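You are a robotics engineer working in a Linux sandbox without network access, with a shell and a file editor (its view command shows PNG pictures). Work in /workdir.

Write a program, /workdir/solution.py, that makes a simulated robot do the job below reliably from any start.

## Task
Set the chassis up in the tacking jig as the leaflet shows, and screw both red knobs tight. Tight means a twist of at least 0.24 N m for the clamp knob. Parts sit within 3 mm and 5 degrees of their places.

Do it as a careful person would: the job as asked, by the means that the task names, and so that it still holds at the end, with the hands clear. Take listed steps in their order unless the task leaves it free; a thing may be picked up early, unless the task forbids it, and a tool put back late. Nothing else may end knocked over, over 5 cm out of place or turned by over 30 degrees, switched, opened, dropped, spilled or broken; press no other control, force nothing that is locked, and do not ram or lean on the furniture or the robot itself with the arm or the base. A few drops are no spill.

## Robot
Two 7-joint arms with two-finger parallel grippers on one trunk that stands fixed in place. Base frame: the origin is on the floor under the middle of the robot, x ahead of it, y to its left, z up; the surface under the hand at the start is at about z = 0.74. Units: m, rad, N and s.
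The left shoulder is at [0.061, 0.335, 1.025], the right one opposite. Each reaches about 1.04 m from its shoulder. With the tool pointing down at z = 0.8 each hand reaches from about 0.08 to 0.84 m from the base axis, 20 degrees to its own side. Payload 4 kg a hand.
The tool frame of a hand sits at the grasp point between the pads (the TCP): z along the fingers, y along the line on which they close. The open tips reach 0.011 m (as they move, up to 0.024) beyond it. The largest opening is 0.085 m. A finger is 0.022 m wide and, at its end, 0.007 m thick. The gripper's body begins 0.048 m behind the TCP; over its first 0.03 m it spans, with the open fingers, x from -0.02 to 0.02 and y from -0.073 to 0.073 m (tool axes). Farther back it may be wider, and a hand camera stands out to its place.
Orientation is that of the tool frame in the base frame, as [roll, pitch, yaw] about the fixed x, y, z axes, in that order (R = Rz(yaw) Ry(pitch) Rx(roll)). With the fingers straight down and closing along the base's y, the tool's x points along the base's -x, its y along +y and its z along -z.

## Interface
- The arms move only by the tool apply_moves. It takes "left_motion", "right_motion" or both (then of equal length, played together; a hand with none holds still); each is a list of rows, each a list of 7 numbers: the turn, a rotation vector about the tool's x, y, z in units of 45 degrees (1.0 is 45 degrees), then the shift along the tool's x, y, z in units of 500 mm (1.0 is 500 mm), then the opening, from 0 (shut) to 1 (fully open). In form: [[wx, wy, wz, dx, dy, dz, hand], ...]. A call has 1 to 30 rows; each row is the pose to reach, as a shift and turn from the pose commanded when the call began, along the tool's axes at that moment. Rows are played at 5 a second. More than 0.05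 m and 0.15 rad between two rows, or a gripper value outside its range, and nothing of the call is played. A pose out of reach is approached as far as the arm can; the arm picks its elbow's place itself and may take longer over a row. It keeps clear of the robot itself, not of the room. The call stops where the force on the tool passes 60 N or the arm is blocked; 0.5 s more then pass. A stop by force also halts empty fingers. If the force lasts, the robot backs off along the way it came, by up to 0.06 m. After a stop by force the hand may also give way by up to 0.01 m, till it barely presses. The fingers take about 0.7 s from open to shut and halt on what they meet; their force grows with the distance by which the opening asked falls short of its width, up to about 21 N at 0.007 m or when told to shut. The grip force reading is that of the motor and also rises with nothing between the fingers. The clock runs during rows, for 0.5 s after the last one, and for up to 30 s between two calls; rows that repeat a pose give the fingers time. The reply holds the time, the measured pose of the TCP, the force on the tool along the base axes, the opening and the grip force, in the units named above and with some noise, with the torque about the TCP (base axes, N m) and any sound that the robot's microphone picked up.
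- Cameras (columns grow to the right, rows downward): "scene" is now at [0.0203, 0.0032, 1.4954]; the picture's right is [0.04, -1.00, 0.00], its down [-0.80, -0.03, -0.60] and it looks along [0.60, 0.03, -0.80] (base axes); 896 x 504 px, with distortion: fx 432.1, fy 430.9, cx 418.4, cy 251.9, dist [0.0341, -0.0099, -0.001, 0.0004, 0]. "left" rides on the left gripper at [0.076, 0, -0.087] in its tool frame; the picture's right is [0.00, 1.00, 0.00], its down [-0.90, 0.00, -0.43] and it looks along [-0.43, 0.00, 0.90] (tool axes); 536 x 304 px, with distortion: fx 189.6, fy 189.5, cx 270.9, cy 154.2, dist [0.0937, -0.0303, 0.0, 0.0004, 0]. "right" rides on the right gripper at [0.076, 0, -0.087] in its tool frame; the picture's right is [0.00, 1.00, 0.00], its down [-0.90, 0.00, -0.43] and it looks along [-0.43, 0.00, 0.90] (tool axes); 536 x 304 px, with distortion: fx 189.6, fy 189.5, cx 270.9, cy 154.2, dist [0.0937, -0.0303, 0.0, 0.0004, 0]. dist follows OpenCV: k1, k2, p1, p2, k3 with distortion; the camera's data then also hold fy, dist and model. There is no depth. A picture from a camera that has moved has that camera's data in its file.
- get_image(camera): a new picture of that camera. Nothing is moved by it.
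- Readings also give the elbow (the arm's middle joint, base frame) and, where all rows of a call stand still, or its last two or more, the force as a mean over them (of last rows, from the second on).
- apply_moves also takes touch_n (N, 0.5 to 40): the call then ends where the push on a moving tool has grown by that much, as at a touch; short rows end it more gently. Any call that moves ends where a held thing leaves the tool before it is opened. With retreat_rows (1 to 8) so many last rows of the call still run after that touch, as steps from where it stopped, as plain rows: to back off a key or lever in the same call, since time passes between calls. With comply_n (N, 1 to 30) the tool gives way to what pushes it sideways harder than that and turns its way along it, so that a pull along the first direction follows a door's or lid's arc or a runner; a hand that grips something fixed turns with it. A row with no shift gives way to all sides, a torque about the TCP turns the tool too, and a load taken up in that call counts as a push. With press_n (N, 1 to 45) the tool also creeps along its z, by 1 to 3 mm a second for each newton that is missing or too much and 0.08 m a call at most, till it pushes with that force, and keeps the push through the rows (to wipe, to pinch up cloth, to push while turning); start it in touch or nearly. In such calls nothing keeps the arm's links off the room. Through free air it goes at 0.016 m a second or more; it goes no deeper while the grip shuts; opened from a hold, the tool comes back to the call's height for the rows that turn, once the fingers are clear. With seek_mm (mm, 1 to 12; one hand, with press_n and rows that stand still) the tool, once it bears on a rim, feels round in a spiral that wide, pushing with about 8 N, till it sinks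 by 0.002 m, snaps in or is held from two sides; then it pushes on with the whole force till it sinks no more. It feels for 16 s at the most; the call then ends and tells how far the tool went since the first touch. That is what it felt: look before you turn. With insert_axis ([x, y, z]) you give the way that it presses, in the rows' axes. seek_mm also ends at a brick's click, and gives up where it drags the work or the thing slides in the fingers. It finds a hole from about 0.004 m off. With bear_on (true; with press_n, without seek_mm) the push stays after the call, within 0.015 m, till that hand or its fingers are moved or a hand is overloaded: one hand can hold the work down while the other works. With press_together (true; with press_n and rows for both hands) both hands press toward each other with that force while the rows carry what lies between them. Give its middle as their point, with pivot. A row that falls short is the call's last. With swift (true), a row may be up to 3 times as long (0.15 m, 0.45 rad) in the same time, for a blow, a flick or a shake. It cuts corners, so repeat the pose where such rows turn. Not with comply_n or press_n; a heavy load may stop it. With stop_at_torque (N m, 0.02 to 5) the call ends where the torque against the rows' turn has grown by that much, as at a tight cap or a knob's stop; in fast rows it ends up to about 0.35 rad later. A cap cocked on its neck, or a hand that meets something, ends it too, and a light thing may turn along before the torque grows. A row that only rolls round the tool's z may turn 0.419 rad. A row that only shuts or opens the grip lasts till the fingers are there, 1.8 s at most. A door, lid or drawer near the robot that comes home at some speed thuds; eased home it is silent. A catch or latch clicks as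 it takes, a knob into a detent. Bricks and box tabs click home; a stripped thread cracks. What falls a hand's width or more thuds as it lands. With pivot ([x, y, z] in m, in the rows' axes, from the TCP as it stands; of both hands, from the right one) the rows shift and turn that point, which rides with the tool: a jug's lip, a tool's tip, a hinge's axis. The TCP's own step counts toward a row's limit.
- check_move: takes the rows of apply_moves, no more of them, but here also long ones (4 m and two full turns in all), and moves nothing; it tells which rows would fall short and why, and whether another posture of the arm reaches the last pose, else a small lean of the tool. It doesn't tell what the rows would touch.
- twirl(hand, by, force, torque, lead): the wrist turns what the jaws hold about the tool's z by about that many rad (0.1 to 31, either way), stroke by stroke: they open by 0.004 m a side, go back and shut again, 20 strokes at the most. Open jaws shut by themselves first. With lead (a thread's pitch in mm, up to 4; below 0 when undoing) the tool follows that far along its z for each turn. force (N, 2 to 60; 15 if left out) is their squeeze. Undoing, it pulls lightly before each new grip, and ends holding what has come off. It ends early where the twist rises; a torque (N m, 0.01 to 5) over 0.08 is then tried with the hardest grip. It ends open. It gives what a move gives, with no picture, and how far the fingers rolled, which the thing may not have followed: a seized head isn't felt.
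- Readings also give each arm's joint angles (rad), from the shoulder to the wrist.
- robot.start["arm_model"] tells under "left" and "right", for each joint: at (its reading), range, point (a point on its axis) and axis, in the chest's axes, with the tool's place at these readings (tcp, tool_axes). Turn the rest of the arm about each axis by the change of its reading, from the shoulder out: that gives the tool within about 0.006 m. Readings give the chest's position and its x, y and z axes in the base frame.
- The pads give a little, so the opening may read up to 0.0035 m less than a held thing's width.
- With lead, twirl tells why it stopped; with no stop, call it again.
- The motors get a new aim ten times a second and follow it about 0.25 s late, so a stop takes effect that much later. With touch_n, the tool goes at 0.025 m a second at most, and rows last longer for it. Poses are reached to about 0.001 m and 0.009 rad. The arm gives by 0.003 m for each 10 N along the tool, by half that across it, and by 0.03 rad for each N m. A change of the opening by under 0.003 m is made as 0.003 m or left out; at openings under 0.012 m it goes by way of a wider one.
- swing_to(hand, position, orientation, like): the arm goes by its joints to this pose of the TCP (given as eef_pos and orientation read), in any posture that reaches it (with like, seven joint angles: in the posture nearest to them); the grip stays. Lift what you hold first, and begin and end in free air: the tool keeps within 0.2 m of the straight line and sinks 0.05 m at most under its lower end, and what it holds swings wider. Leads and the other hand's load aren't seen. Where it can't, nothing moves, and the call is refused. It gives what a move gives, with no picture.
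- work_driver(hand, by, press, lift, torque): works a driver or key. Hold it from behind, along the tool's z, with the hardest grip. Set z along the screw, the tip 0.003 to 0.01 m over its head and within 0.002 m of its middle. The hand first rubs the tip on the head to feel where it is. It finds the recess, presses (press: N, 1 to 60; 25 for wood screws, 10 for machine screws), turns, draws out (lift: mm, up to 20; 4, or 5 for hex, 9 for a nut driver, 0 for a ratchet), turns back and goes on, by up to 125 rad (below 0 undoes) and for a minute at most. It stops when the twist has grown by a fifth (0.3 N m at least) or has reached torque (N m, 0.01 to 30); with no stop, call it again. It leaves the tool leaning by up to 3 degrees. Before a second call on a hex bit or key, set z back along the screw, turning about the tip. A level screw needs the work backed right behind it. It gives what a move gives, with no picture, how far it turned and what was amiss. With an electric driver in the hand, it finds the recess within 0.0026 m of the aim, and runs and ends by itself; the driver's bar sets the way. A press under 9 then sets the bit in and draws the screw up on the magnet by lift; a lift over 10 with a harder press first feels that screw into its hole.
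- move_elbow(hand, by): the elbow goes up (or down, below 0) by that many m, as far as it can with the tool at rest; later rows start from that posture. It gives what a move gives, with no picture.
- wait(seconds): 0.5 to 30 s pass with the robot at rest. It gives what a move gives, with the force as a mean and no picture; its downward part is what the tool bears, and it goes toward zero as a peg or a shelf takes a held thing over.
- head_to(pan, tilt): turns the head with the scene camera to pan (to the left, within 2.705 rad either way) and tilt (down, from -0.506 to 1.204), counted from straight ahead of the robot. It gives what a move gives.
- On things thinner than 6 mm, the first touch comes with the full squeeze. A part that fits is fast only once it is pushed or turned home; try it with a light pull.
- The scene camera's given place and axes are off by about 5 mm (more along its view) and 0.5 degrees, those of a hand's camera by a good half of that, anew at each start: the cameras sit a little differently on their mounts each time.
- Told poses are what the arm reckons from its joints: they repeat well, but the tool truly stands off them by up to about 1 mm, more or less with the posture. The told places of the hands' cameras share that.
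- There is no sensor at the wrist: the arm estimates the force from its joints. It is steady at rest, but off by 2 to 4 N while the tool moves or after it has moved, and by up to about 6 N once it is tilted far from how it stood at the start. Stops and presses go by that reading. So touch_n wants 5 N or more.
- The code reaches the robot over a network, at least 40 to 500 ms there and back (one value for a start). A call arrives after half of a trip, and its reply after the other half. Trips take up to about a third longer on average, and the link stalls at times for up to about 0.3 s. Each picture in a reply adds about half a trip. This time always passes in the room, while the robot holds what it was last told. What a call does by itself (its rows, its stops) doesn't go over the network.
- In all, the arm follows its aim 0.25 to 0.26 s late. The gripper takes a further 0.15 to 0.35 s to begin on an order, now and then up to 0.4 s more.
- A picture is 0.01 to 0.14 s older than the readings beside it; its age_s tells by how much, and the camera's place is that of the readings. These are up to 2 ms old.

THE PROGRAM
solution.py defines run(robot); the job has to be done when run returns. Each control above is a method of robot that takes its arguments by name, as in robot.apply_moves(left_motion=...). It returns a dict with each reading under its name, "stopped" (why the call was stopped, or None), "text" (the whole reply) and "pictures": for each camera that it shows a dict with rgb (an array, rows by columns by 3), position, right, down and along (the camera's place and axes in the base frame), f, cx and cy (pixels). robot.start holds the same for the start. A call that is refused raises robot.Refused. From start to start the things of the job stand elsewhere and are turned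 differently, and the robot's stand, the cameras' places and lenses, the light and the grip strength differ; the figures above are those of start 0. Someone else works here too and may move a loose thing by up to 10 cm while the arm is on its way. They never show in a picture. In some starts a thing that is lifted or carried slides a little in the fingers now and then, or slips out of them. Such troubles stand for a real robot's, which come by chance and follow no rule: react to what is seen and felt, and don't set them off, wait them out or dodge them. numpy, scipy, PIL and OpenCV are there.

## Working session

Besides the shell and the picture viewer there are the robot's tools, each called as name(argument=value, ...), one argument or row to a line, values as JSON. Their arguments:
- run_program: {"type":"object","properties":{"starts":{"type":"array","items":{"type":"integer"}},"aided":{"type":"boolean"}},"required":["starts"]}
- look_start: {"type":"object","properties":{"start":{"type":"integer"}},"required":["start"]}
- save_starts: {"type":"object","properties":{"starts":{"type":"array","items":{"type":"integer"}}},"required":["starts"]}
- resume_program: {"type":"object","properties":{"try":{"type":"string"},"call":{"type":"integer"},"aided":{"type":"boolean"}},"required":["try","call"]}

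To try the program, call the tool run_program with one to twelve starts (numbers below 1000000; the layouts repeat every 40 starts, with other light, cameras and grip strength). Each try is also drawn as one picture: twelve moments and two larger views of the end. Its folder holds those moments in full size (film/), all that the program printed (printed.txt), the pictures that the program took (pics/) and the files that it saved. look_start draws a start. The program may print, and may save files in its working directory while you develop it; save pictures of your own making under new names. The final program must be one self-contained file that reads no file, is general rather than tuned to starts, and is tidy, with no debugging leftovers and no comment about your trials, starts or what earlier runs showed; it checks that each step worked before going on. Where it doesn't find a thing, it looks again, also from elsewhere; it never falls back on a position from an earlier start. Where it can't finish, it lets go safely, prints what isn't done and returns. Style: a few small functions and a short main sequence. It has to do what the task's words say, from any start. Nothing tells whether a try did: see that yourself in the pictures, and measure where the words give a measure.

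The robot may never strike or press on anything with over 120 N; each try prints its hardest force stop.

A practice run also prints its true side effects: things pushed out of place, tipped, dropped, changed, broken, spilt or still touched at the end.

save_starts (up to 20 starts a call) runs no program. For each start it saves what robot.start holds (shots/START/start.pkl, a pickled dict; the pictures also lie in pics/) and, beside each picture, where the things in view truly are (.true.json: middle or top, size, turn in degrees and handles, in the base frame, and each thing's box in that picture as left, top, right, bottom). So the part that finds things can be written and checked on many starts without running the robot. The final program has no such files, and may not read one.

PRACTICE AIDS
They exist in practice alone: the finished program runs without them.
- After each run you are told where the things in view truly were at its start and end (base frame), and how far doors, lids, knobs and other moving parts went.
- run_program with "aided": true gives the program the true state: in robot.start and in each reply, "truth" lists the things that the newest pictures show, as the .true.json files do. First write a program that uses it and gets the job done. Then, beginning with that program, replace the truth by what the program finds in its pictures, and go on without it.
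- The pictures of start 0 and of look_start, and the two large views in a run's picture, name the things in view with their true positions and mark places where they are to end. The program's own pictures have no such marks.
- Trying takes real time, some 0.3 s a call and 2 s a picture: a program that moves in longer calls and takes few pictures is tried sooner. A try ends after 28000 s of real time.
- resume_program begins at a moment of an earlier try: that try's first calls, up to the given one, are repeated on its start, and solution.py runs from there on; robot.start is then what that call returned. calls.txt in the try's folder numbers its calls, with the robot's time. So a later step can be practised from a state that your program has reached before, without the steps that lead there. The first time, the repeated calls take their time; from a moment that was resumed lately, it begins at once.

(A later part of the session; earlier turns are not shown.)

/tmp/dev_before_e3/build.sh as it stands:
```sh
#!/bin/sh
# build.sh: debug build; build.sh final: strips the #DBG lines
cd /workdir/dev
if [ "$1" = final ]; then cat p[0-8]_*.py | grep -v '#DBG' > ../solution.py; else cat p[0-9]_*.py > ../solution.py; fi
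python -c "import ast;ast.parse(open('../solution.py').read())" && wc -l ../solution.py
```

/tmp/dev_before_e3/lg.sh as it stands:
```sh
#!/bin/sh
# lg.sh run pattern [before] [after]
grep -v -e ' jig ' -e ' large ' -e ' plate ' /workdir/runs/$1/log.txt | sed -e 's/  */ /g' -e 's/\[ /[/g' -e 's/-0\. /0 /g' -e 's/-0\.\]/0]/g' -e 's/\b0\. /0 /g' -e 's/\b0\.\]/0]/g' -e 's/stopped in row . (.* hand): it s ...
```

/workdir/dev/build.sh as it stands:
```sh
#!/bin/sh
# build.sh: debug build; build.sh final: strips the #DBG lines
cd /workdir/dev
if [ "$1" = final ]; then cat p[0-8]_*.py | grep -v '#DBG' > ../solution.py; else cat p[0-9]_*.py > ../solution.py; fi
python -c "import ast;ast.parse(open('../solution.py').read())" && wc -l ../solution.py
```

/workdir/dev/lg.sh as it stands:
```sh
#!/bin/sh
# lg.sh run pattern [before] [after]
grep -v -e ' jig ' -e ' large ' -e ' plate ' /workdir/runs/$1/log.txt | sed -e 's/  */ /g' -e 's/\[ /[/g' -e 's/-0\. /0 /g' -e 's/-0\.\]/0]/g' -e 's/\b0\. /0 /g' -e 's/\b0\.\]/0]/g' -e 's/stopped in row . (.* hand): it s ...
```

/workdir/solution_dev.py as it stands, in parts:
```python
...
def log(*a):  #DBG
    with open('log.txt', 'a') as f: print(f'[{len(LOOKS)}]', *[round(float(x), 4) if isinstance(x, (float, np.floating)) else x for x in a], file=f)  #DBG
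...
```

run_program(
  starts=[10,15,18,25,26,38],
  aided=true,
)

```text
start 10: the program ran to its end; ended at 5608 s after 2090 calls; force stops 0; side effects: none; picture: runs/020_start10/film.png
truly, at the start (base frame, m): chassis channel middle [0.513, 0.224, 0.76], turned 92.0 degrees; spine plate middle [0.789, 0.344, 0.767], turned -79.0 degrees; vented end wall middle [0.696, 0.384, 0.767], turned 11.0 degrees; arched divider middle [0.71, 0.31, 0.767], turned 11.0 degrees; arched divider middle [0.717, 0.272, 0.767], turned 11.0 degrees; vented end wall middle [0.703, 0.347, 0.767], turned 11.0 degrees; copper backing bar middle [0.483, -0.062, 0.746], turned -102.0 degrees; locating pin middle [0.532, 0.067, 0.762], turned 97.0 degrees; weld boss middle [0.648, 0.071, 0.765], turned 44.0 degrees; heel post middle [0.92, -0.355, 0.775], turned 3.0 degrees; clamp strap middle [0.516, -0.296, 0.745], turned -147.0 degrees; thick washer middle [0.749, -0.326, 0.768], turned -90.0 degrees; copper backing bar middle [0.537, -0.173, 0.746], turned -132.0 degrees; locating pin middle [0.564, -0.442, 0.762], turned 145.0 degrees; weld boss middle [0.648, -0.041, 0.768], turned 120.0 degrees; heel post middle [0.608, -0.488, 0.775], turned 148.0 degrees
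truly, at the end (base frame, m): chassis channel middle [0.671, 0.0, 0.788], turned 90.0 degrees; spine plate middle [0.789, 0.35, 0.767], turned -79.0 degrees; vented end wall middle [0.671, 0.072, 0.789], turned 0.0 degrees; arched divider middle [0.71, 0.315, 0.767], turned 11.0 degrees; arched divider middle [0.717, 0.279, 0.767], turned 11.0 degrees; vented end wall middle [0.703, 0.342, 0.759], turned 3.0 degrees; copper backing bar middle [0.67, 0.072, 0.762], turned -90.0 degrees; weld boss middle [0.695, -0.048, 0.778], turned 83.0 degrees; heel post middle [0.92, -0.355, 0.775], turned 3.0 degrees; clamp strap middle [0.516, -0.296, 0.745], turned -147.0 degrees; thick washer middle [0.749, -0.326, 0.768], turned -90.0 degrees; copper backing bar middle [0.67, -0.072, 0.762], turned -90.0 degrees; heel post middle [0.608, -0.488, 0.775], turned 148.0 degrees; clamp strap middle [0.826, -0.479, 0.745], turned 1.0 degrees; thick washer middle [0.453, 0.026, 0.742], turned -45.0 degrees; clamp knob middle [0.793, -0.032, 0.75], turned 71.0 degrees
Looking again: the boss is no longer where it was
Looking again: the bar slipped out of the fingers
Looking again: the bar slipped out of the fingers
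Looking again: the pin slipped out of the fingers
Looking again: the pin is no longer where it was
Looking again: the pin slipped out of the fingers
Looking again: the pin is no longer where it was
Looking again: no free way for the arm
Looking again: the channel slipped out of the fingers
Looking again: the boss slipped out of the fingers
Looking again: the boss slipped out of the fingers
Looking again: the wall slipped out of the fingers
Looking again: the wall had too little room around it
Looking again: the wall had too little room around it
Looking again: the wall had too little room around it
Looking again: the fingers did not get hold of the wall
Looking again: the wall is no longer where it was
Looking again: no wall was found
Looking again: the wall is no longer where it was
Looking again: no wall was found
Looking again: the wall is no longer where it was
Looking again: no wall was found
Looking again: no wall was found
Looking again: no wall was found
Looking again: the wall is no longer where it was
Not in place: wall, divider, divider, spine, post, post, strap, strap, washer, washer, knob, knob
placed 8 jig [670.66   0.35]

start 15: the program ran to its end; ended at 2215 s after 845 calls; force stops 0; side effects: none; picture: runs/020_start15/film.png
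truly, at the start (base frame, m): chassis channel middle [0.368, 0.248, 0.76], turned -31.0 degrees; spine plate middle [0.718, 0.344, 0.767], turned -93.0 degrees; vented end wall middle [0.637, 0.405, 0.767], turned -3.0 degrees; arched divider middle [0.633, 0.329, 0.767], turned -3.0 degrees; arched divider middle [0.631, 0.291, 0.767], turned -3.0 degrees; vented end wall middle [0.635, 0.367, 0.767], turned -3.0 degrees; copper backing bar middle [0.547, -0.225, 0.746], turned 124.0 degrees; locating pin middle [0.568, -0.415, 0.762], turned 66.0 degrees; weld boss middle [0.763, -0.318, 0.766], turned 105.0 degrees; heel post middle [0.581, -0.461, 0.775], turned 129.0 degrees; clamp strap middle [0.54, -0.343, 0.745], turned 38.0 degrees; thick washer middle [0.678, -0.252, 0.768], turned -84.0 degrees; copper backing bar middle [0.438, -0.026, 0.746], turned -7.0 degrees; locating pin middle [0.382, -0.415, 0.762], turned 112.0 degrees; weld boss middle [0.468, -0.227, 0.748], turned -98.0 degrees; heel post middle [0.716, -0.406, 0.775], turned -129.0 degrees
truly, at the end (base frame, m): chassis channel middle [0.62, 0.05, 0.788], turned -90.0 degrees; spine plate middle [0.726, 0.35, 0.767], turned -97.0 degrees; vented end wall middle [0.62, -0.022, 0.789], turned 0.0 degrees; arched divider middle [0.64, 0.343, 0.767], turned -7.0 degrees; arched divider middle [0.551, 0.257, 0.741], turned -46.0 degrees; vented end wall middle [0.621, 0.122, 0.789], turned 0.0 degrees; copper backing bar middle [0.62, -0.023, 0.762], turned 90.0 degrees; weld boss middle [0.645, 0.002, 0.778], turned 120.0 degrees; heel post middle [0.581, -0.461, 0.775], turned 129.0 degrees; clamp strap middle [0.54, -0.343, 0.745], turned 38.0 degrees; thick washer middle [0.678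, -0.252, 0.768], turned -84.0 degrees; copper backing bar middle [0.62, 0.122, 0.762], turned 90.0 degrees; weld boss middle [0.596, 0.098, 0.778], turned -39.0 degrees; heel post middle [0.716, -0.406, 0.775], turned -129.0 degrees; clamp strap middle [0.873, -0.383, 0.745], turned -156.0 degrees; thick washer middle [0.684, -0.304, 0.768], turned -84.0 degrees
Looking again: the fingers did not get hold of the bar
Looking again: the bar slipped out of the fingers
Looking again: the bar slipped out of the fingers
Looking again: the pin slipped out of the fingers
Looking again: the pin slipped out of the fingers
Looking again: the channel slipped out of the fingers
Looking again: the channel did not go into its seat
Looking again: the boss slipped out of the fingers
Looking again: the boss slipped out of the fingers
Looking again: the divider slipped out of the fingers
Looking again: the fingers did not get hold of the divider
Looking again: the fingers did not get hold of the divider
Looking again: the fingers did not get hold of the divider
Looking again: the divider had too little room around it
Looking again: the fingers did not get hold of the divider
Looking again: the fingers did not get hold of the divider
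Looking again: the fingers did not get hold of the divider
Not in place: divider, divider, spine, post, post, strap, strap, washer, washer, knob, knob
placed 9 jig [620.42  48.71]

start 18: the program ran to its end; ended at 1799 s after 675 calls; force stops 0; side effects: none; picture: runs/020_start18/film.png
truly, at the start (base frame, m): chassis channel middle [0.397, 0.1, 0.76], turned -141.0 degrees; spine plate middle [0.792, 0.286, 0.767], turned -83.0 degrees; vented end wall middle [0.702, 0.333, 0.767], turned 7.0 degrees; arched divider middle [0.711, 0.257, 0.767], turned 7.0 degrees; arched divider middle [0.715, 0.22, 0.767], turned 7.0 degrees; vented end wall middle [0.706, 0.295, 0.767], turned 7.0 degrees; copper backing bar middle [0.388, -0.141, 0.746], turned 79.0 degrees; locating pin middle [0.493, -0.456, 0.762], turned -149.0 degrees; weld boss middle [0.483, -0.249, 0.748], turned 78.0 degrees; heel post middle [0.481, -0.136, 0.775], turned -20.0 degrees; clamp strap middle [0.373, -0.341, 0.745], turned 118.0 degrees; thick washer middle [0.699, -0.376, 0.768], turned -90.0 degrees; copper backing bar middle [0.757, -0.169, 0.746], turned -16.0 degrees; locating pin middle [0.678, -0.238, 0.767], turned 154.0 degrees; weld boss middle [0.558, -0.296, 0.748], turned -166.0 degrees; heel post middle [0.439, -0.192, 0.775], turned -10.0 degrees
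truly, at the end (base frame, m): chassis channel middle [0.621, -0.049, 0.788], turned -90.0 degrees; spine plate middle [0.792, 0.287, 0.767], turned -84.0 degrees; vented end wall middle [0.621, -0.122, 0.789], turned 180.0 degrees; arched divider middle [0.592, 0.161, 0.741], turned -1.0 degrees; arched divider middle [0.621, -0.025, 0.789], turned 0.0 degrees; vented end wall middle [0.621, 0.023, 0.789], turned 180.0 degrees; copper backing bar middle [0.62, -0.123, 0.762], turned 90.0 degrees; locating pin middle [0.644, -0.098, 0.77], turned -32.0 degrees; weld boss middle [0.597, -0.002, 0.778], turned 90.0 degrees; heel post middle [0.481, -0.136, 0.775], turned -20.0 degrees; clamp strap middle [0.373, -0.341, 0.745], turned 118.0 degrees; thick washer middle [0.699, -0.376, 0.768], turned -90.0 degrees; copper backing bar middle [0.62, 0.022, 0.762], turned -90.0 degrees; locating pin middle [0.596, -0.002, 0.77], turned -122.0 degrees; weld boss middle [0.645, -0.098, 0.778], turned -151.0 degrees; heel post middle [0.439, -0.192, 0.775], turned -10.0 degrees
Looking again: the wall slipped out of the fingers
Looking again: the wall had too little room around it
Looking again: the wall slipped out of the fingers
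Looking again: the divider slipped out of the fingers
Looking again: the divider slipped out of the fingers
Looking again: the divider had too little room around it
Looking again: the fingers did not get hold of the divider
Looking again: the fingers did not get hold of the divider
Looking again: the divider had too little room around it
Looking again: the fingers did not get hold of the divider
Looking again: the fingers did not get hold of the divider
Looking again: the divider had too little room around it
Not in place: divider, spine, post, post, strap, strap, washer, washer, knob, knob
placed 10 jig [619.52 -49.77]

start 25: the program ran to its end; ended at 1910 s after 738 calls; force stops 0; side effects: none; picture: runs/020_start25/film.png
truly, at the start (base frame, m): chassis channel middle [0.391, 0.395, 0.76], turned -96.0 degrees; spine plate middle [0.754, 0.379, 0.767], turned -94.0 degrees; vented end wall middle [0.673, 0.442, 0.767], turned -4.0 degrees; arched divider middle [0.669, 0.366, 0.767], turned -4.0 degrees; arched divider middle [0.666, 0.328, 0.767], turned -4.0 degrees; vented end wall middle [0.671, 0.404, 0.767], turned -4.0 degrees; copper backing bar middle [0.569, -0.244, 0.746], turned -166.0 degrees; locating pin middle [0.898, -0.188, 0.762], turned -167.0 degrees; weld boss middle [0.475, -0.333, 0.76], turned -6.0 degrees; heel post middle [0.813, -0.199, 0.775], turned -160.0 degrees; clamp strap middle [0.48, 0.013, 0.745], turned -168.0 degrees; thick washer middle [0.699, -0.226, 0.768], turned -90.0 degrees; copper backing bar middle [0.447, -0.346, 0.746], turned -73.0 degrees; locating pin middle [0.577, -0.109, 0.762], turned 167.0 degrees; weld boss middle [0.656, -0.023, 0.768], turned -179.0 degrees;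 heel post middle [0.633, -0.171, 0.749], turned -88.0 degrees
truly, at the end (base frame, m): chassis channel middle [0.62, 0.101, 0.788], turned 90.0 degrees; spine plate middle [0.754, 0.379, 0.767], turned -94.0 degrees; vented end wall middle [0.673, 0.442, 0.767], turned -4.0 degrees; arched divider middle [0.669, 0.366, 0.767], turned -4.0 degrees; arched divider middle [0.666, 0.328, 0.767], turned -4.0 degrees; vented end wall middle [0.615, 0.116, 0.771], turned 65.0 degrees; copper backing bar middle [0.62, 0.172, 0.762], turned -90.0 degrees; locating pin middle [0.644, 0.052, 0.77], turned -146.0 degrees; weld boss middle [0.596, 0.149, 0.778], turned 75.0 degrees; heel post middle [0.813, -0.199, 0.775], turned -160.0 degrees; clamp strap middle [0.48, 0.013, 0.745], turned -168.0 degrees; thick washer middle [0.699, -0.226, 0.768], turned -90.0 degrees; copper backing bar middle [0.62, 0.028, 0.762], turned -90.0 degrees; locating pin middle [0.596, 0.148, 0.77], turned 150.0 degrees; weld boss middle [0.644, 0.053, 0.778], turned -135.0 degrees; heel post middle [0.633, -0.171, 0.749], turned -88.0 degrees
Looking again: the wall slipped out of the fingers
Looking again: the robot refused a move: row 1 steps farther than a row can; nothing moved
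Looking again: the wall is no longer where it was
Looking again: the wall is no longer where it was
Looking again: the fingers did not get hold of the wall
Looking again: the fingers did not get hold of the wall
Looking again: the wall is no longer where it was
Looking again: the wall is no longer where it was
Not in place: wall, wall, divider, divider, spine, post, post, strap, strap, washer, washer, knob, knob
placed 7 jig [619.56  99.92]

start 26: the program ran to its end; ended at 4464 s after 1483 calls; force stops 0; side effects: none; picture: runs/020_start26/film.png
truly, at the start (base frame, m): chassis channel middle [0.537, 0.27, 0.76], turned -80.0 degrees; spine plate middle [0.812, 0.266, 0.767], turned -94.0 degrees; vented end wall middle [0.732, 0.329, 0.767], turned -4.0 degrees; arched divider middle [0.727, 0.253, 0.767], turned -4.0 degrees; arched divider middle [0.724, 0.215, 0.767], turned -4.0 degrees; vented end wall middle [0.73, 0.291, 0.767], turned -4.0 degrees; copper backing bar middle [0.473, -0.021, 0.746], turned -150.0 degrees; locating pin middle [0.79, -0.16, 0.762], turned 91.0 degrees; weld boss middle [0.576, 0.022, 0.764], turned -173.0 degrees; heel post middle [0.479, -0.171, 0.775], turned 109.0 degrees; clamp strap middle [0.358, -0.092, 0.745], turned -101.0 degrees; thick washer middle [0.699, -0.376, 0.768], turned -90.0 degrees; copper backing bar middle [0.547, -0.332, 0.746], turned -103.0 degrees; locating pin middle [0.719, -0.533, 0.762], turned -70.0 degrees; weld boss middle [0.479, -0.128, 0.748], turned 120.0 degrees; heel post middle [0.812, -0.412, 0.775], turned 113.0 degrees
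truly, at the end (base frame, m): chassis channel middle [0.537, 0.27, 0.76], turned -80.0 degrees; spine plate middle [0.812, 0.266, 0.767], turned -94.0 degrees; vented end wall middle [0.732, 0.329, 0.767], turned -4.0 degrees; arched divider middle [0.727, 0.253, 0.767], turned -4.0 degrees; arched divider middle [0.724, 0.215, 0.767], turned -4.0 degrees; vented end wall middle [0.73, 0.291, 0.767], turned -4.0 degrees; copper backing bar middle [0.62, 0.022, 0.762], turned 90.0 degrees; locating pin middle [0.79, -0.16, 0.762], turned 91.0 degrees; weld boss middle [0.38, 0.009, 0.748], turned 153.0 degrees; heel post middle [0.479, -0.171, 0.775], turned 109.0 degrees; clamp strap middle [0.358, -0.092, 0.745], turned -101.0 degrees; thick washer middle [0.699, -0.376, 0.768], turned -90.0 degrees; copper backing bar middle [0.416, 0.115, 0.748], turned 140.0 degrees; locating pin middle [0.719, -0.533, 0.762], turned -70.0 degrees; weld boss middle [0.479, -0.128, 0.748], turned 120.0 degrees; heel post middle [0.812, -0.412, 0.775], turned 113.0 degrees
Looking again: the bar slipped out of the fingers
Looking again: the bar did not get to its seat
Looking again: the bar did not get to its seat
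Looking again: the bar did not get to its seat
Looking again: the bar did not get to its seat
Looking again: the bar did not get to its seat
Looking again: the bar is no longer where it was
Looking again: the bar slipped out of the fingers
Looking again: the bar did not get to its seat
Looking again: the bar did not get to its seat
Looking again: the bar did not get to its seat
Looking again: the bar did not get to its seat
Looking again: the bar did not get to its seat
Looking again: the bar did not get to its seat
Looking again: the bar did not get to its seat
Not in place: bar, pin, pin, channel, boss, boss, wall, wall, divider, divider, spine, post, post, strap, strap, washer, washer, knob, knob
placed 1 jig [620.16 -50.52]

start 38: the program ran to its end; ended at 5050 s after 2287 calls; force stops 0; side effects: none; picture: runs/020_start38/film.png
truly, at the start (base frame, m): chassis channel middle [0.355, 0.263, 0.76], turned -24.0 degrees; spine plate middle [0.755, 0.38, 0.767], turned -75.0 degrees; vented end wall middle [0.659, 0.413, 0.767], turned 15.0 degrees; arched divider middle [0.678, 0.34, 0.767], turned 15.0 degrees; arched divider middle [0.688, 0.303, 0.767], turned 15.0 degrees; vented end wall middle [0.669, 0.377, 0.767], turned 15.0 degrees; copper backing bar middle [0.852, -0.275, 0.746], turned 159.0 degrees; locating pin middle [0.76, 0.062, 0.762], turned -142.0 degrees; weld boss middle [0.471, -0.153, 0.748], turned 147.0 degrees; heel post middle [0.466, -0.063, 0.775], turned 96.0 degrees; clamp strap middle [0.463, 0.091, 0.745], turned -152.0 degrees; thick washer middle [0.699, -0.276, 0.768], turned -90.0 degrees; copper backing bar middle [0.773, -0.413, 0.746], turned 131.0 degrees; locating pin middle [0.572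, -0.155, 0.762], turned -62.0 degrees; weld boss middle [0.836, -0.317, 0.76], turned -68.0 degrees; heel post middle [0.768, -0.131, 0.775], turned 83.0 degrees
truly, at the end (base frame, m): chassis channel middle [0.62, 0.049, 0.788], turned -90.0 degrees; spine plate middle [0.621, 0.049, 0.789], turned -90.0 degrees; vented end wall middle [0.621, -0.023, 0.789], turned 0.0 degrees; arched divider middle [0.621, 0.025, 0.789], turned 0.0 degrees; arched divider middle [0.621, 0.073, 0.789], turned 0.0 degrees; vented end wall middle [0.621, 0.121, 0.789], turned 0.0 degrees; copper backing bar middle [0.62, 0.122, 0.762], turned -90.0 degrees; locating pin middle [0.596, 0.098, 0.77], turned 145.0 degrees; weld boss middle [0.644, 0.001, 0.778], turned 177.0 degrees; heel post middle [0.62, 0.184, 0.783], turned -103.0 degrees; clamp strap middle [0.619, 0.155, 0.813], turned 87.0 degrees; thick washer middle [0.581, 0.154, 0.762], turned 90.0 degrees; copper backing bar middle [0.62, -0.022, 0.762], turned -90.0 degrees; locating pin middle [0.644, 0.002, 0.77], turned -136.0 degrees; weld boss middle [0.596, 0.097, 0.778], turned 40.0 degrees; heel post middle [0.62, -0.084, 0.783], turned -159.0 degrees
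Looking again: the bar slipped out of the fingers
Looking again: the bar slipped out of the fingers
Looking again: the bar did not get to its seat
Looking again: the pin slipped out of the fingers
Looking again: the post slipped out of the fingers
Looking again: the post slipped out of the fingers
Looking again: the strap slipped out of the fingers
Looking again: the strap slipped out of the fingers
Looking again: the fingers did not get hold of the washer
Looking again: the washer slipped out of the fingers
Looking again: a part is out of reach
Looking again: a part is out of reach
Looking again: a part is out of reach
Looking again: the washer is no longer where it was
Looking again: the washer slipped out of the fingers
Looking again: no washer was found
Looking again: no washer was found
Looking again: no washer was found
Looking again: no washer was found
Looking again: the fingers did not get hold of the washer
Looking again: no washer was found
Looking again: no washer was found
Looking again: the fingers did not get hold of the washer
Not in place: washer, knob, knob
placed 17 jig [620.27  49.63]
```

```bash
cd /workdir/dev; ./build.sh; cat > ev.sh <<'EOF'
#!/bin/sh
# ev.sh run [from] [to]: the recovery events
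grep -E 'DROP|ASKEW|TROUBLE|DRAW|PLAN|again|UNSEATED|INSPECT|END|CRASH' /workdir/runs/$1/log.txt | awk -F'[][]' -v a=${2:-0} -v b=${3:-99999} '$2>=a && $2<=b' | sed -e 's/  */ /g' -e 's/\[ /[/g' -e 's/ \]/]/g' -e 's/-0\. /0 /g' -e 's/-0\.\]/0]/g' -e 's/\b0\. /0 /g' -e 's/\b0\.\]/0]/g' -e 's/ trace / tr /' -e 's/slipped out of the fingers.*/slipped/' | cut -c1-${W:-170}
EOF
chmod +x ev.sh; grep -h END /workdir/runs/020_*/log.txt; ./ev.sh 020_start26 30 110
```

```text
1924 ../solution.py
[810] END 6331 cpu 2515
[250] END 2519 cpu 664
[195] END 2232 cpu 556
[240] END 2434 cpu 708
[452] END 5595 cpu 2482
[848] END 4968 cpu 1266
[30] again boss 0.64 [-0.74 -0.02 -0.97] tilt 0 2 TRUE [0 1. 1.2] t0
[30] PLAN boss left 0.41 lean [0 0] head -15 [0 0 6.5] swing 0 from [0.58 0.02 0.76] to [0.38 0.01 0.74] stop 217.9
[32] again bar 0.91 [-0.18 -0.42 1.25] tilt 0 2 TRUE [-0.1 0.5 0] t0
[32] PLAN bar left 1.28 lean [7.5 7.5] head -60 [24. 0 6.5] swing 0 from [0.47 -0.02 0.75] to [0.62 0.02 0.76] seat 246.3
[32] DROP bar mid0.24 [507.47 -12.71 800.75]
[32] TROUBLE the bar slipped
[36] ASKEW bar 0.86 [441.54 -38.31 746.65] [0 1. -0.02] False tr [507.6 -12.42 740.] TRUE [0.5 0.3 1.3] t90
[38] again bar 0.85 [0.86 0.05 1.02] tilt 90 2 TRUE [-0.4 0.3 0.3] t90
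[38] PLAN bar right 1.29 lean [0 0] head 108 [0 -4.5 6.] swing 0 from [0.44 -0.04 0.75] to [0.41 0.13 0.75] stop 326.2
[40] again bar 0.84 [9.17 -8.89 2.22] tilt 90 2 TRUE [-0.2 0.9 -0.2] t90
[42] again bar 0.82 [-0.17 0.12 -0.39] tilt 90 2 TRUE [0 0.8 0.2] t90
[42] PLAN bar right 1.23 lean [0 0] head 44 [0 -4.5 6.] swing 0 from [0.42 0.11 0.75] to [0.46 0 0.75] stop 394.7
[44] again bar 0.84 [7.17 -7.27 2.32] tilt 90 2 TRUE [-0.2 0.3 -0.3] t90
[46] again bar 0.82 [0.03 -0.09 -0.36] tilt 90 2 TRUE [-0.2 0.4 0] t90
[46] PLAN bar right 1.23 lean [0 0] head 45 [0 -4.5 6.] swing 0 from [0.47 -0.01 0.75] to [0.41 0.12 0.75] stop 438.6
[48] again bar 0.84 [8.16 -6.81 2.23] tilt 90 2 TRUE [-0.2 0.8 -0.2] t90
[50] again bar 0.82 [-0.34 0.02 -0.64] tilt 90 2 TRUE [0.2 0.8 0.4] t90
[50] PLAN bar right 1.23 lean [0 0] head 45 [0 -4.5 6.] swing 0 from [0.42 0.11 0.75] to [0.46 0 0.75] stop 504.1
[52] again bar 0.82 [9.07 -8.55 2.87] tilt 90 2 TRUE [-0.1 0.6 -0.9] t90
[52] TROUBLE the bar did not get to its seat 270.9 532.9
[70] again bar 0.83 [-0.69 0.12 -1.06] tilt 90 2 TRUE [0.2 0.5 0.8] t90
[70] PLAN bar right 1.23 lean [0 0] head 44 [0 -4.5 6.] swing 0 from [0.47 -0.01 0.75] to [0.41 0.12 0.75] stop 646.3
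[72] again bar 0.83 [5.25 -6.32 2.26] tilt 90 2 TRUE [-0.2 0.3 -0.3] t90
[74] again bar 0.82 [-0.12 -0.12 -0.42] tilt 90 2 TRUE [-0.1 0.4 0.2] t90
[74] PLAN bar right 1.23 lean [0 0] head 45 [0 -4.5 6.] swing 0 from [0.42 0.11 0.75] to [0.46 0 0.75] stop 712.2
[76] again bar 0.82 [8.83 -9.36 2.4] tilt 90 2 TRUE [0.2 0.4 -0.4] t90
[78] again bar 0.82 [0.07 0.13 -0.39] tilt 90 2 TRUE [0.1 0.2 0] t90
[78] PLAN bar right 1.23 lean [0 0] head 45 [0 -4.5 6.] swing 0 from [0.47 -0.02 0.75] to [0.41 0.12 0.75] stop 756.4
[80] again bar 0.83 [8.72 -8.1 2.73] tilt 90 2 TRUE [-0.7 0.1 -0.7] t90
[82] again bar 0.82 [-0.22 0.02 -1.] tilt 90 2 TRUE [-0.5 0.1 0.3] t90
[82] PLAN bar right 1.23 lean [0 0] head 44 [0 -4.5 6.] swing 0 from [0.42 0.11 0.75] to [0.46 0 0.75] stop 822.0
[84] again bar 0.84 [8.86 -8.33 2.72] tilt 90 2 TRUE [0.1 0.3 -0.7] t90
[84] TROUBLE the bar did not get to its seat 578.0 850.7
[102] again bar 0.82 [-0.43 0.2 -1.75] tilt 90 2 TRUE [0.3 0.4 0.6] t90
[102] PLAN bar right 1.23 lean [0 0] head 45 [0 -4.5 6.] swing 0 from [0.47 -0.01 0.75] to [0.41 0.12 0.75] stop 960.2
[104] again bar 0.85 [4.32 -3.55 1.57] tilt 90 2 TRUE [-0.3 0.6 0.4] t90
[106] again bar 0.82 [0.18 0.15 0.31] tilt 90 2 TRUE [-0.5 0.4 0.1] t90
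[106] PLAN bar right 1.24 lean [0 0] head 43 [0 -4.5 6.] swing 0 from [0.41 0.12 0.75] to [0.46 0 0.75] stop 1026.0
[108] again bar 0.83 [9.97 -9.64 2.65] tilt 90 2 TRUE [-1. 0.6 -0.7] t90
[110] again bar 0.82 [-0.38 -0.29 -0.66] tilt 90 2 TRUE [-0.6 0.9 0] t90
[110] PLAN bar right 1.23 lean [0 0] head 45 [0 -4.5 6.] swing 0 from [0.47 -0.02 0.75] to [0.41 0.12 0.75] stop 1070.7
```

```bash
cd /workdir/dev; W=190 ./lg.sh 020_start15 'divider slipped' 0 40 | grep -v small; echo; ./ev.sh 020_start18 70 200
```

```text
[178] TROUBLE the divider slipped out of the fingers 1618.3 1496.2
[182] ASKEW divider 0.78 [569.69 215.04 761.32] [0 0.27 -0.96] True trace [585.74 143.48 759.77] TRUE [4.3 26. -20.3] t90
[184] again divider 0.54 [1.28 0.66 -1.32] tilt 164 2 TRUE [3. 25.3 -19. ] t90
[184] PLAN divider left 1.43 lean [0.81 0 ] head -7 [-4. 0 13.] swing 0 from [0.57 0.22 0.76] to [0.43 -0.05 0.77] stop 1669.9
[184] down [0.29 0.13 0.1 ] None
[184] gap 0.0 [1.7 -1.1 0.1]
[184] TROUBLE the fingers did not get hold of the divider 1679.6 1496.2
[188] ASKEW divider 0.88 [573.97 238.82 741.64] [0 1. -0.01] True trace [570.97 215.7 740. ] TRUE [0 2.2 -0.6] t90
[190] again divider 0.82 [0.15 -0.05 0.15] tilt 91 2 TRUE [-0.1 2.2 -0.8] t90
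[190] PLAN divider left 1.27 lean [0.12 0 ] head -6 [-41. 1. 19.] swing 0 from [0.57 0.24 0.74] to [0.45 0 0.89] stop 1728.6
[190] down [0.43 -0.03 -4.03] None
[190] gap 0.0 [-0.4 -0.5 9.5]
[190] redrive left [-1.73 1.76 -5.95] [-0.12 0.79 -0.49 1.71 0.53 0.78 -0.53]
[190] TROUBLE the fingers did not get hold of the divider 1739.9 1496.2
[194] ASKEW divider 0.85 [574.21 246.59 741.85] [0 1. 0] True trace [574.12 238.77 740. ] TRUE [-0.2 2.4 -0.8] t90
[202] redrive right [-0.88 0.13 -2.02] [-0.08 0.38 -0.91 2.02 0.63 0.83 -1.2 ]
[212] again divider 0.84 [0.18 0.2 -0.46] tilt 91 2 TRUE [-0.4 2.2 -0.4] t90
[212] PLAN divider left 1.27 lean [-0.07 0 ] head -21 [-41. 1. 19.] swing 0 from [0.57 0.25 0.74] to [0.45 0 0.89] stop 1878.2
[212] down [0.04 0.05 -4. ] None
[212] gap 0.0 [0 -4.1 12.2]
[212] redrive left [-0.78 4.1 -6.62] [-0.25 0.84 -0.65 1.7 0.67 0.83 -0.35]
[212] TROUBLE the fingers did not get hold of the divider 1889.3 1870.4
[216] ASKEW divider 0.87 [575.62 243.62 741.32] [0 1. 0] True trace [574.39 246.79 740. ] TRUE [-0.6 2.4 -0.3] t90
[216] DRAW divider [575.62 243.62 741.32] [-38.64 10.35 0 ] -123.5911
[216] redrive left [-3.4 0.5 -4.96] [-0.17 0.82 -0.53 1.7 0.56 0.77 -0.63]
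[216] TROUBLE the divider had too little room around it 1945.6 1870.4
[220] ASKEW divider 0.89 [542.95 253.11 742.6 ] [0 1. 0.02] True trace [536.98 253.97 740. ] TRUE [0.1 1.9 -1.6] t90
[222] again divider 0.85 [0.22 -0.06 -0.73] tilt 90 2 TRUE [-0.2 2. -0.9] t90
[222] PLAN divider left 1.27 lean [-0.3 0 ] head -26 [-41. 1. 19.] swing 0 from [0.54 0.25 0.74] to [0.45 0 0.89] stop 1995.7
[222] down [0.59 0.08 -4.68] None
[222] gap 0.0 [-0.4 -2.1 11.3]
[222] redrive left [-1.11 1.98 -5.4 ] [-0.25 0.77 -0.59 1.81 0.62 0.75 -0.23]
[222] TROUBLE the fingers did not get hold of the divider 2007.5 1870.4
[226] ASKEW divider 0.89 [546.21 253.1 741.71] [0 1. 0.01] True trace [543.16 253.05 740. ] TRUE [-0.2 1.9 -0.7] t90

[72] again wall 0.89 [-1.06 1.01 0.28] tilt 0 2 TRUE [2.2 -2.1 -0.3] t0
[72] PLAN wall left 3.03 lean [22.5 22.5] head 7 [-8. 0 19.] swing 0 from [0.7 0.3 0.77] to [0.62 0.02 0.77] seat 539.1
[72] DROP wall mid0.65 [640.4 91.76 874.11]
[72] TROUBLE the wall slipped
[76] ASKEW wall 0.83 [637.96 125.14 741.31] [0 1. 0] True tr [640.12 91.65 759.91] TRUE [1. -1.1 -0.3] t90
[76] DRAW wall [637.96 125.14 741.31] [-34.64 20. 0] 37.2522
[76] TROUBLE the wall had too little room around it 615.6 531.5
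[80] ASKEW wall 0.91 [606.4 144.63 741.36] [0 1. 0] True tr [603.31 145.14 740.] TRUE [0.6 -1.6 -0.4] t90
[82] again wall 0.89 [-0.31 -0.64 -0.79] tilt 91 2 TRUE [0.9 -1. 0.4] t90
[82] PLAN wall right 2.55 lean [-0.63 0] head 0 [41. 1. 19.] swing 0 from [0.61 0.14 0.74] to [0.45 0 0.89] stop 673.0
[85] again wall 0.54 [0.47 1.08 2.51] tilt 40 2 TRUE [0.8 -1.4 -2.5] t39
[85] PLAN wall left 4.14 lean [-17.06 -22.5] head -15 [-8. 0 19.] swing 0 from [0.45 0.01 0.91] to [0.62 0.02 0.77] seat 696.7
[87] seek [-1.45 0.67 1.56] [-1.6 -0.4 -0.5] stopped in row 3 (left hand): it sank and bears again, or is held from two sides; the commanded pose is now the measured one
[89] again wall 0.96 [1.25 0.79 0.11] tilt 0 2 TRUE [0.6 -0.6 -0.1] t0
[89] PLAN wall left 3.03 lean [22.5 22.5] head 7 [-8. 0 19.] swing 0 from [0.7 0.33 0.77] to [0.62 -0.12 0.77] seat 759.6
[89] DROP wall mid0.09 [648.69 271.54 848.56]
[89] TROUBLE the wall slipped
[93] ASKEW wall 0.79 [635.68 270.52 773.8] [0.37 0 0.93] True tr [651.72 271.76 758.] TRUE [0.3 -1.5 0.2] t22
[95] again wall 0.62 [2.67 -0.8 10.34] tilt 21 2 TRUE [-2.3 -0.7 -10.1] t22
[95] PLAN wall left 3.1 lean [-1.42 -22.5] head 9 [8. 0 22.] swing 0 from [0.64 0.27 0.78] to [0.62 -0.12 0.77] seat 825.5
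[97] seek [3.96 -1.11 13.83] [0.2 -0.2 -1.8] stopped in row 3 (left hand): it sank and bears again, or is held from two sides; the commanded pose is now the measured one
[99] INSPECT 0.95 [-6.6 0.05 -5.74][0.1 6. 0] TRUE [0.5 -0.4 0.1] t40
[103] again divider 0.96 [-2.7 0.35 0.26] tilt 0 2 TRUE [2.3 -2.3 -0.3] t0
[103] PLAN divider left 0.07 lean [0 0] head 7 [0 0 13.] swing 0 from [0.71 0.22 0.77] to [0.62 -0.03 0.77] seat 937.9
[103] DROP divider mid0.17 [686.18 150.99 862.16]
[103] TROUBLE the divider slipped
[107] ASKEW divider 0.73 [698.57 153.82 758.65] [0 0.03 1.] True tr [686.4 150.93 740.] TRUE [-9.6 -1.8 0.4] t0
[109] again divider 0.6 [-1.35 0.3 1.61] tilt 3 2 TRUE [-8.2 -2.1 -1.3] t0
[109] PLAN divider left 0.07 lean [0.42 0] head 4 [0 0 13.] swing 0 from [0.7 0.15 0.76] to [0.62 -0.03 0.77] seat 1003.6
[111] seek [-4.86 -0.09 1.62] [1. -0.6 -2.] stopped in row 3 (left hand): it sank and bears again, or is held from two sides; the commanded pose is now the measured one
[111] UNSEATED divider
[113] again divider 0.54 [-3.04 1.5 -2.2] tilt 9 2 TRUE [-9.2 -1.7 2.8] t4
[113] PLAN divider left 0.14 lean [-5.15 4.] head 1 [0 0 16.] swing 0 from [0.62 -0.02 0.79] to [0.62 -0.03 0.77] seat 1067.2
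[115] seek [-0.85 -0.58 20.16] [0 0.4 -2.5] stopped in row 3 (left hand): it sank and bears again, or is held from two sides; the commanded pose is now the measured one
[117] INSPECT 0.93 [11.28 -0.11 -15.02][0 -4.4 0.1] TRUE [0.5 0.1 0.2] t40
[119] seek [1.78 -0.82 3.23] [-3. -1. -2.4] stopped in row 3 (left hand): it sank and bears again, or is held from two sides; the commanded pose is now the measured one
[119] seek [1.91 -1.15 3.25] [-2.4 -0.4 -2.2] stopped in row 3 (left hand): it sank and bears again, or is held from two sides; the commanded pose is now the measured one
[121] again divider 0.9 [0.33 1.06 0] tilt 0 2 TRUE [1.1 -0.6 0] t0
[121] PLAN divider left 0.07 lean [0 0] head 7 [0 0 13.] swing 0 from [0.71 0.26 0.77] to [0.62 -0.07 0.77] seat 1183.3
[121] DROP divider mid0.14 [689.6 185.28 838.3]
[121] TROUBLE the divider slipped
[125] ASKEW divider 0.88 [692.39 160.42 741.61] [0.01 1. 0.02] True tr [689.67 185.57 758.] TRUE [0.6 -1.4 -0.6] t90
[125] DRAW divider [692.39 160.42 741.61] [-38.64 -10.35 0] 33.2663
[125] TROUBLE the divider had too little room around it 1256.6 1123.8
[129] ASKEW divider 0.88 [657.4 150.43 741.7] [0 1. 0.01] True tr [653.75 150.06 740.] TRUE [0.6 -1.4 -0.7] t90
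[131] again divider 0.84 [0.07 -0.12 0.58] tilt 90 2 TRUE [0.5 -1.3 -1.3] t90
[131] PLAN divider left 1.77 lean [-0.05 0] head 5 [-41. 1. 19.] swing 0 from [0.66 0.15 0.74] to [0.45 0 0.89] stop 1302.7
[131] TROUBLE the fingers did not get hold of the divider 1314.2 1123.8
[135] ASKEW divider 0.88 [659.22 150.15 742.2] [0 1. 0.02] True tr [657.47 150.3 740.] TRUE [0.8 -1.1 -1.2] t90
[153] again divider 0.84 [0.18 -0.12 -0.24] tilt 90 2 TRUE [0.6 -1. -1.] t90
[153] PLAN divider left 1.77 lean [-0.58 0] head 6 [-41. 1. 19.] swing 0 from [0.66 0.15 0.74] to [0.45 0 0.89] stop 1448.4
[153] TROUBLE the fingers did not get hold of the divider 1459.2 1440.0
[157] ASKEW divider 0.88 [660.83 149.85 742.03] [0 1. 0.02] True tr [659.39 150.03 740.] TRUE [0.2 -0.8 -1.] t90
[157] DRAW divider [660.83 149.85 742.03] [-40. 0 0] 36.1807
[157] TROUBLE the divider had too little room around it 1515.5 1440.0
[161] ASKEW divider 0.88 [623.99 149.62 742.24] [0 1. 0.03] True tr [620.83 149.85 740.] TRUE [0 -0.6 -1.2] t90
[163] again divider 0.84 [-0.07 -0.07 -0.56] tilt 90 2 TRUE [0.1 -0.6 -0.7] t90
[163] PLAN divider left 2.48 lean [-0.57 0] head 7 [-41. 1. 19.] swing 0 from [0.62 0.15 0.74] to [0.45 0 0.89] stop 1561.1
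[163] TROUBLE the fingers did not get hold of the divider 1570.6 1440.0
[167] ASKEW divider 0.89 [625.39 159.31 741.68] [0 1. 0.02] True tr [623.92 149.55 740.] TRUE [0.6 -1.3 -0.7] t90
[191] again divider 0.83 [0.03 -0.19 0.49] tilt 89 2 TRUE [0.6 -1.1 -1.2] t90
[191] PLAN divider left 1.27 lean [-0.1 0] head 2 [-41. 1. 19.] swing 0 from [0.63 0.16 0.74] to [0.45 0 0.89] stop 1726.1
[191] TROUBLE the fingers did not get hold of the divider 1735.5 1717.9
[195] ASKEW divider 0.87 [626.87 152.88 741.79] [0 1. 0.01] True tr [625.42 159.12 740.] TRUE [0.1 -0.9 -0.8] t90
[195] DRAW divider [626.87 152.88 741.79] [-38.64 10.35 0] 42.1069
[195] TROUBLE the divider had too little room around it 1792.2 1717.9
[195] END 2232 cpu 556
```

```bash
cd /workdir/dev; wc -l p*.py; cat build.sh; cat ev.sh lg.sh; ls /workdir/runs | tail -20
```

```text
   89 p0_head.py
  175 p1_shapes.py
  221 p2_vision.py
  113 p3_arm.py
  251 p4_find.py
  187 p5_plan.py
  114 p6_move.py
  176 p7_survey.py
  570 p8_work.py
   28 p9_debug.py
 1924 total
#!/bin/sh
# build.sh: debug build; build.sh final: strips the #DBG lines
cd /workdir/dev
if [ "$1" = final ]; then cat p[0-8]_*.py | grep -v '#DBG' > ../solution.py; else cat p[0-9]_*.py > ../solution.py; fi
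python -c "import ast;ast.parse(open('../solution.py').read())" && wc -l ../solution.py
#!/bin/sh
# ev.sh run [from] [to]: the recovery events
grep -E 'DROP|ASKEW|TROUBLE|DRAW|PLAN|again|UNSEATED|INSPECT|END|CRASH' /workdir/runs/$1/log.txt | awk -F'[][]' -v a=${2:-0} -v b=${3:-99999} '$2>=a && $2<=b' | sed -e 's/  */ /g' -e 's/\[ /[/g' -e 's/ \]/]/g' -e 's/-0\. /0 /g' -e 's/-0\.\]/0]/g' -e 's/\b0\. /0 /g' -e 's/\b0\.\]/0]/g' -e 's/ trace / tr /' -e 's/slipped out of the fingers.*/slipped/' | cut -c1-${W:-170}
#!/bin/sh
# lg.sh run pattern [before] [after]
grep -v -e ' jig ' -e ' large ' -e ' plate ' /workdir/runs/$1/log.txt | sed -e 's/  */ /g' -e 's/\[ /[/g' -e 's/-0\. /0 /g' -e 's/-0\.\]/0]/g' -e 's/\b0\. /0 /g' -e 's/\b0\.\]/0]/g' -e 's/stopped in row . (.* hand): it sank and bears.*/SANK/' | grep -E -B${3:-0} -A${4:-0} "$2" | cut -c1-${W:-260}
016_start9
017_start0
018_start0
018_start2
018_start22
018_start5
018_start7
018_start9
019_start10
019_start15
019_start18
019_start24
019_start25
019_start26
020_start10
020_start15
020_start18
020_start25
020_start26
020_start38
```

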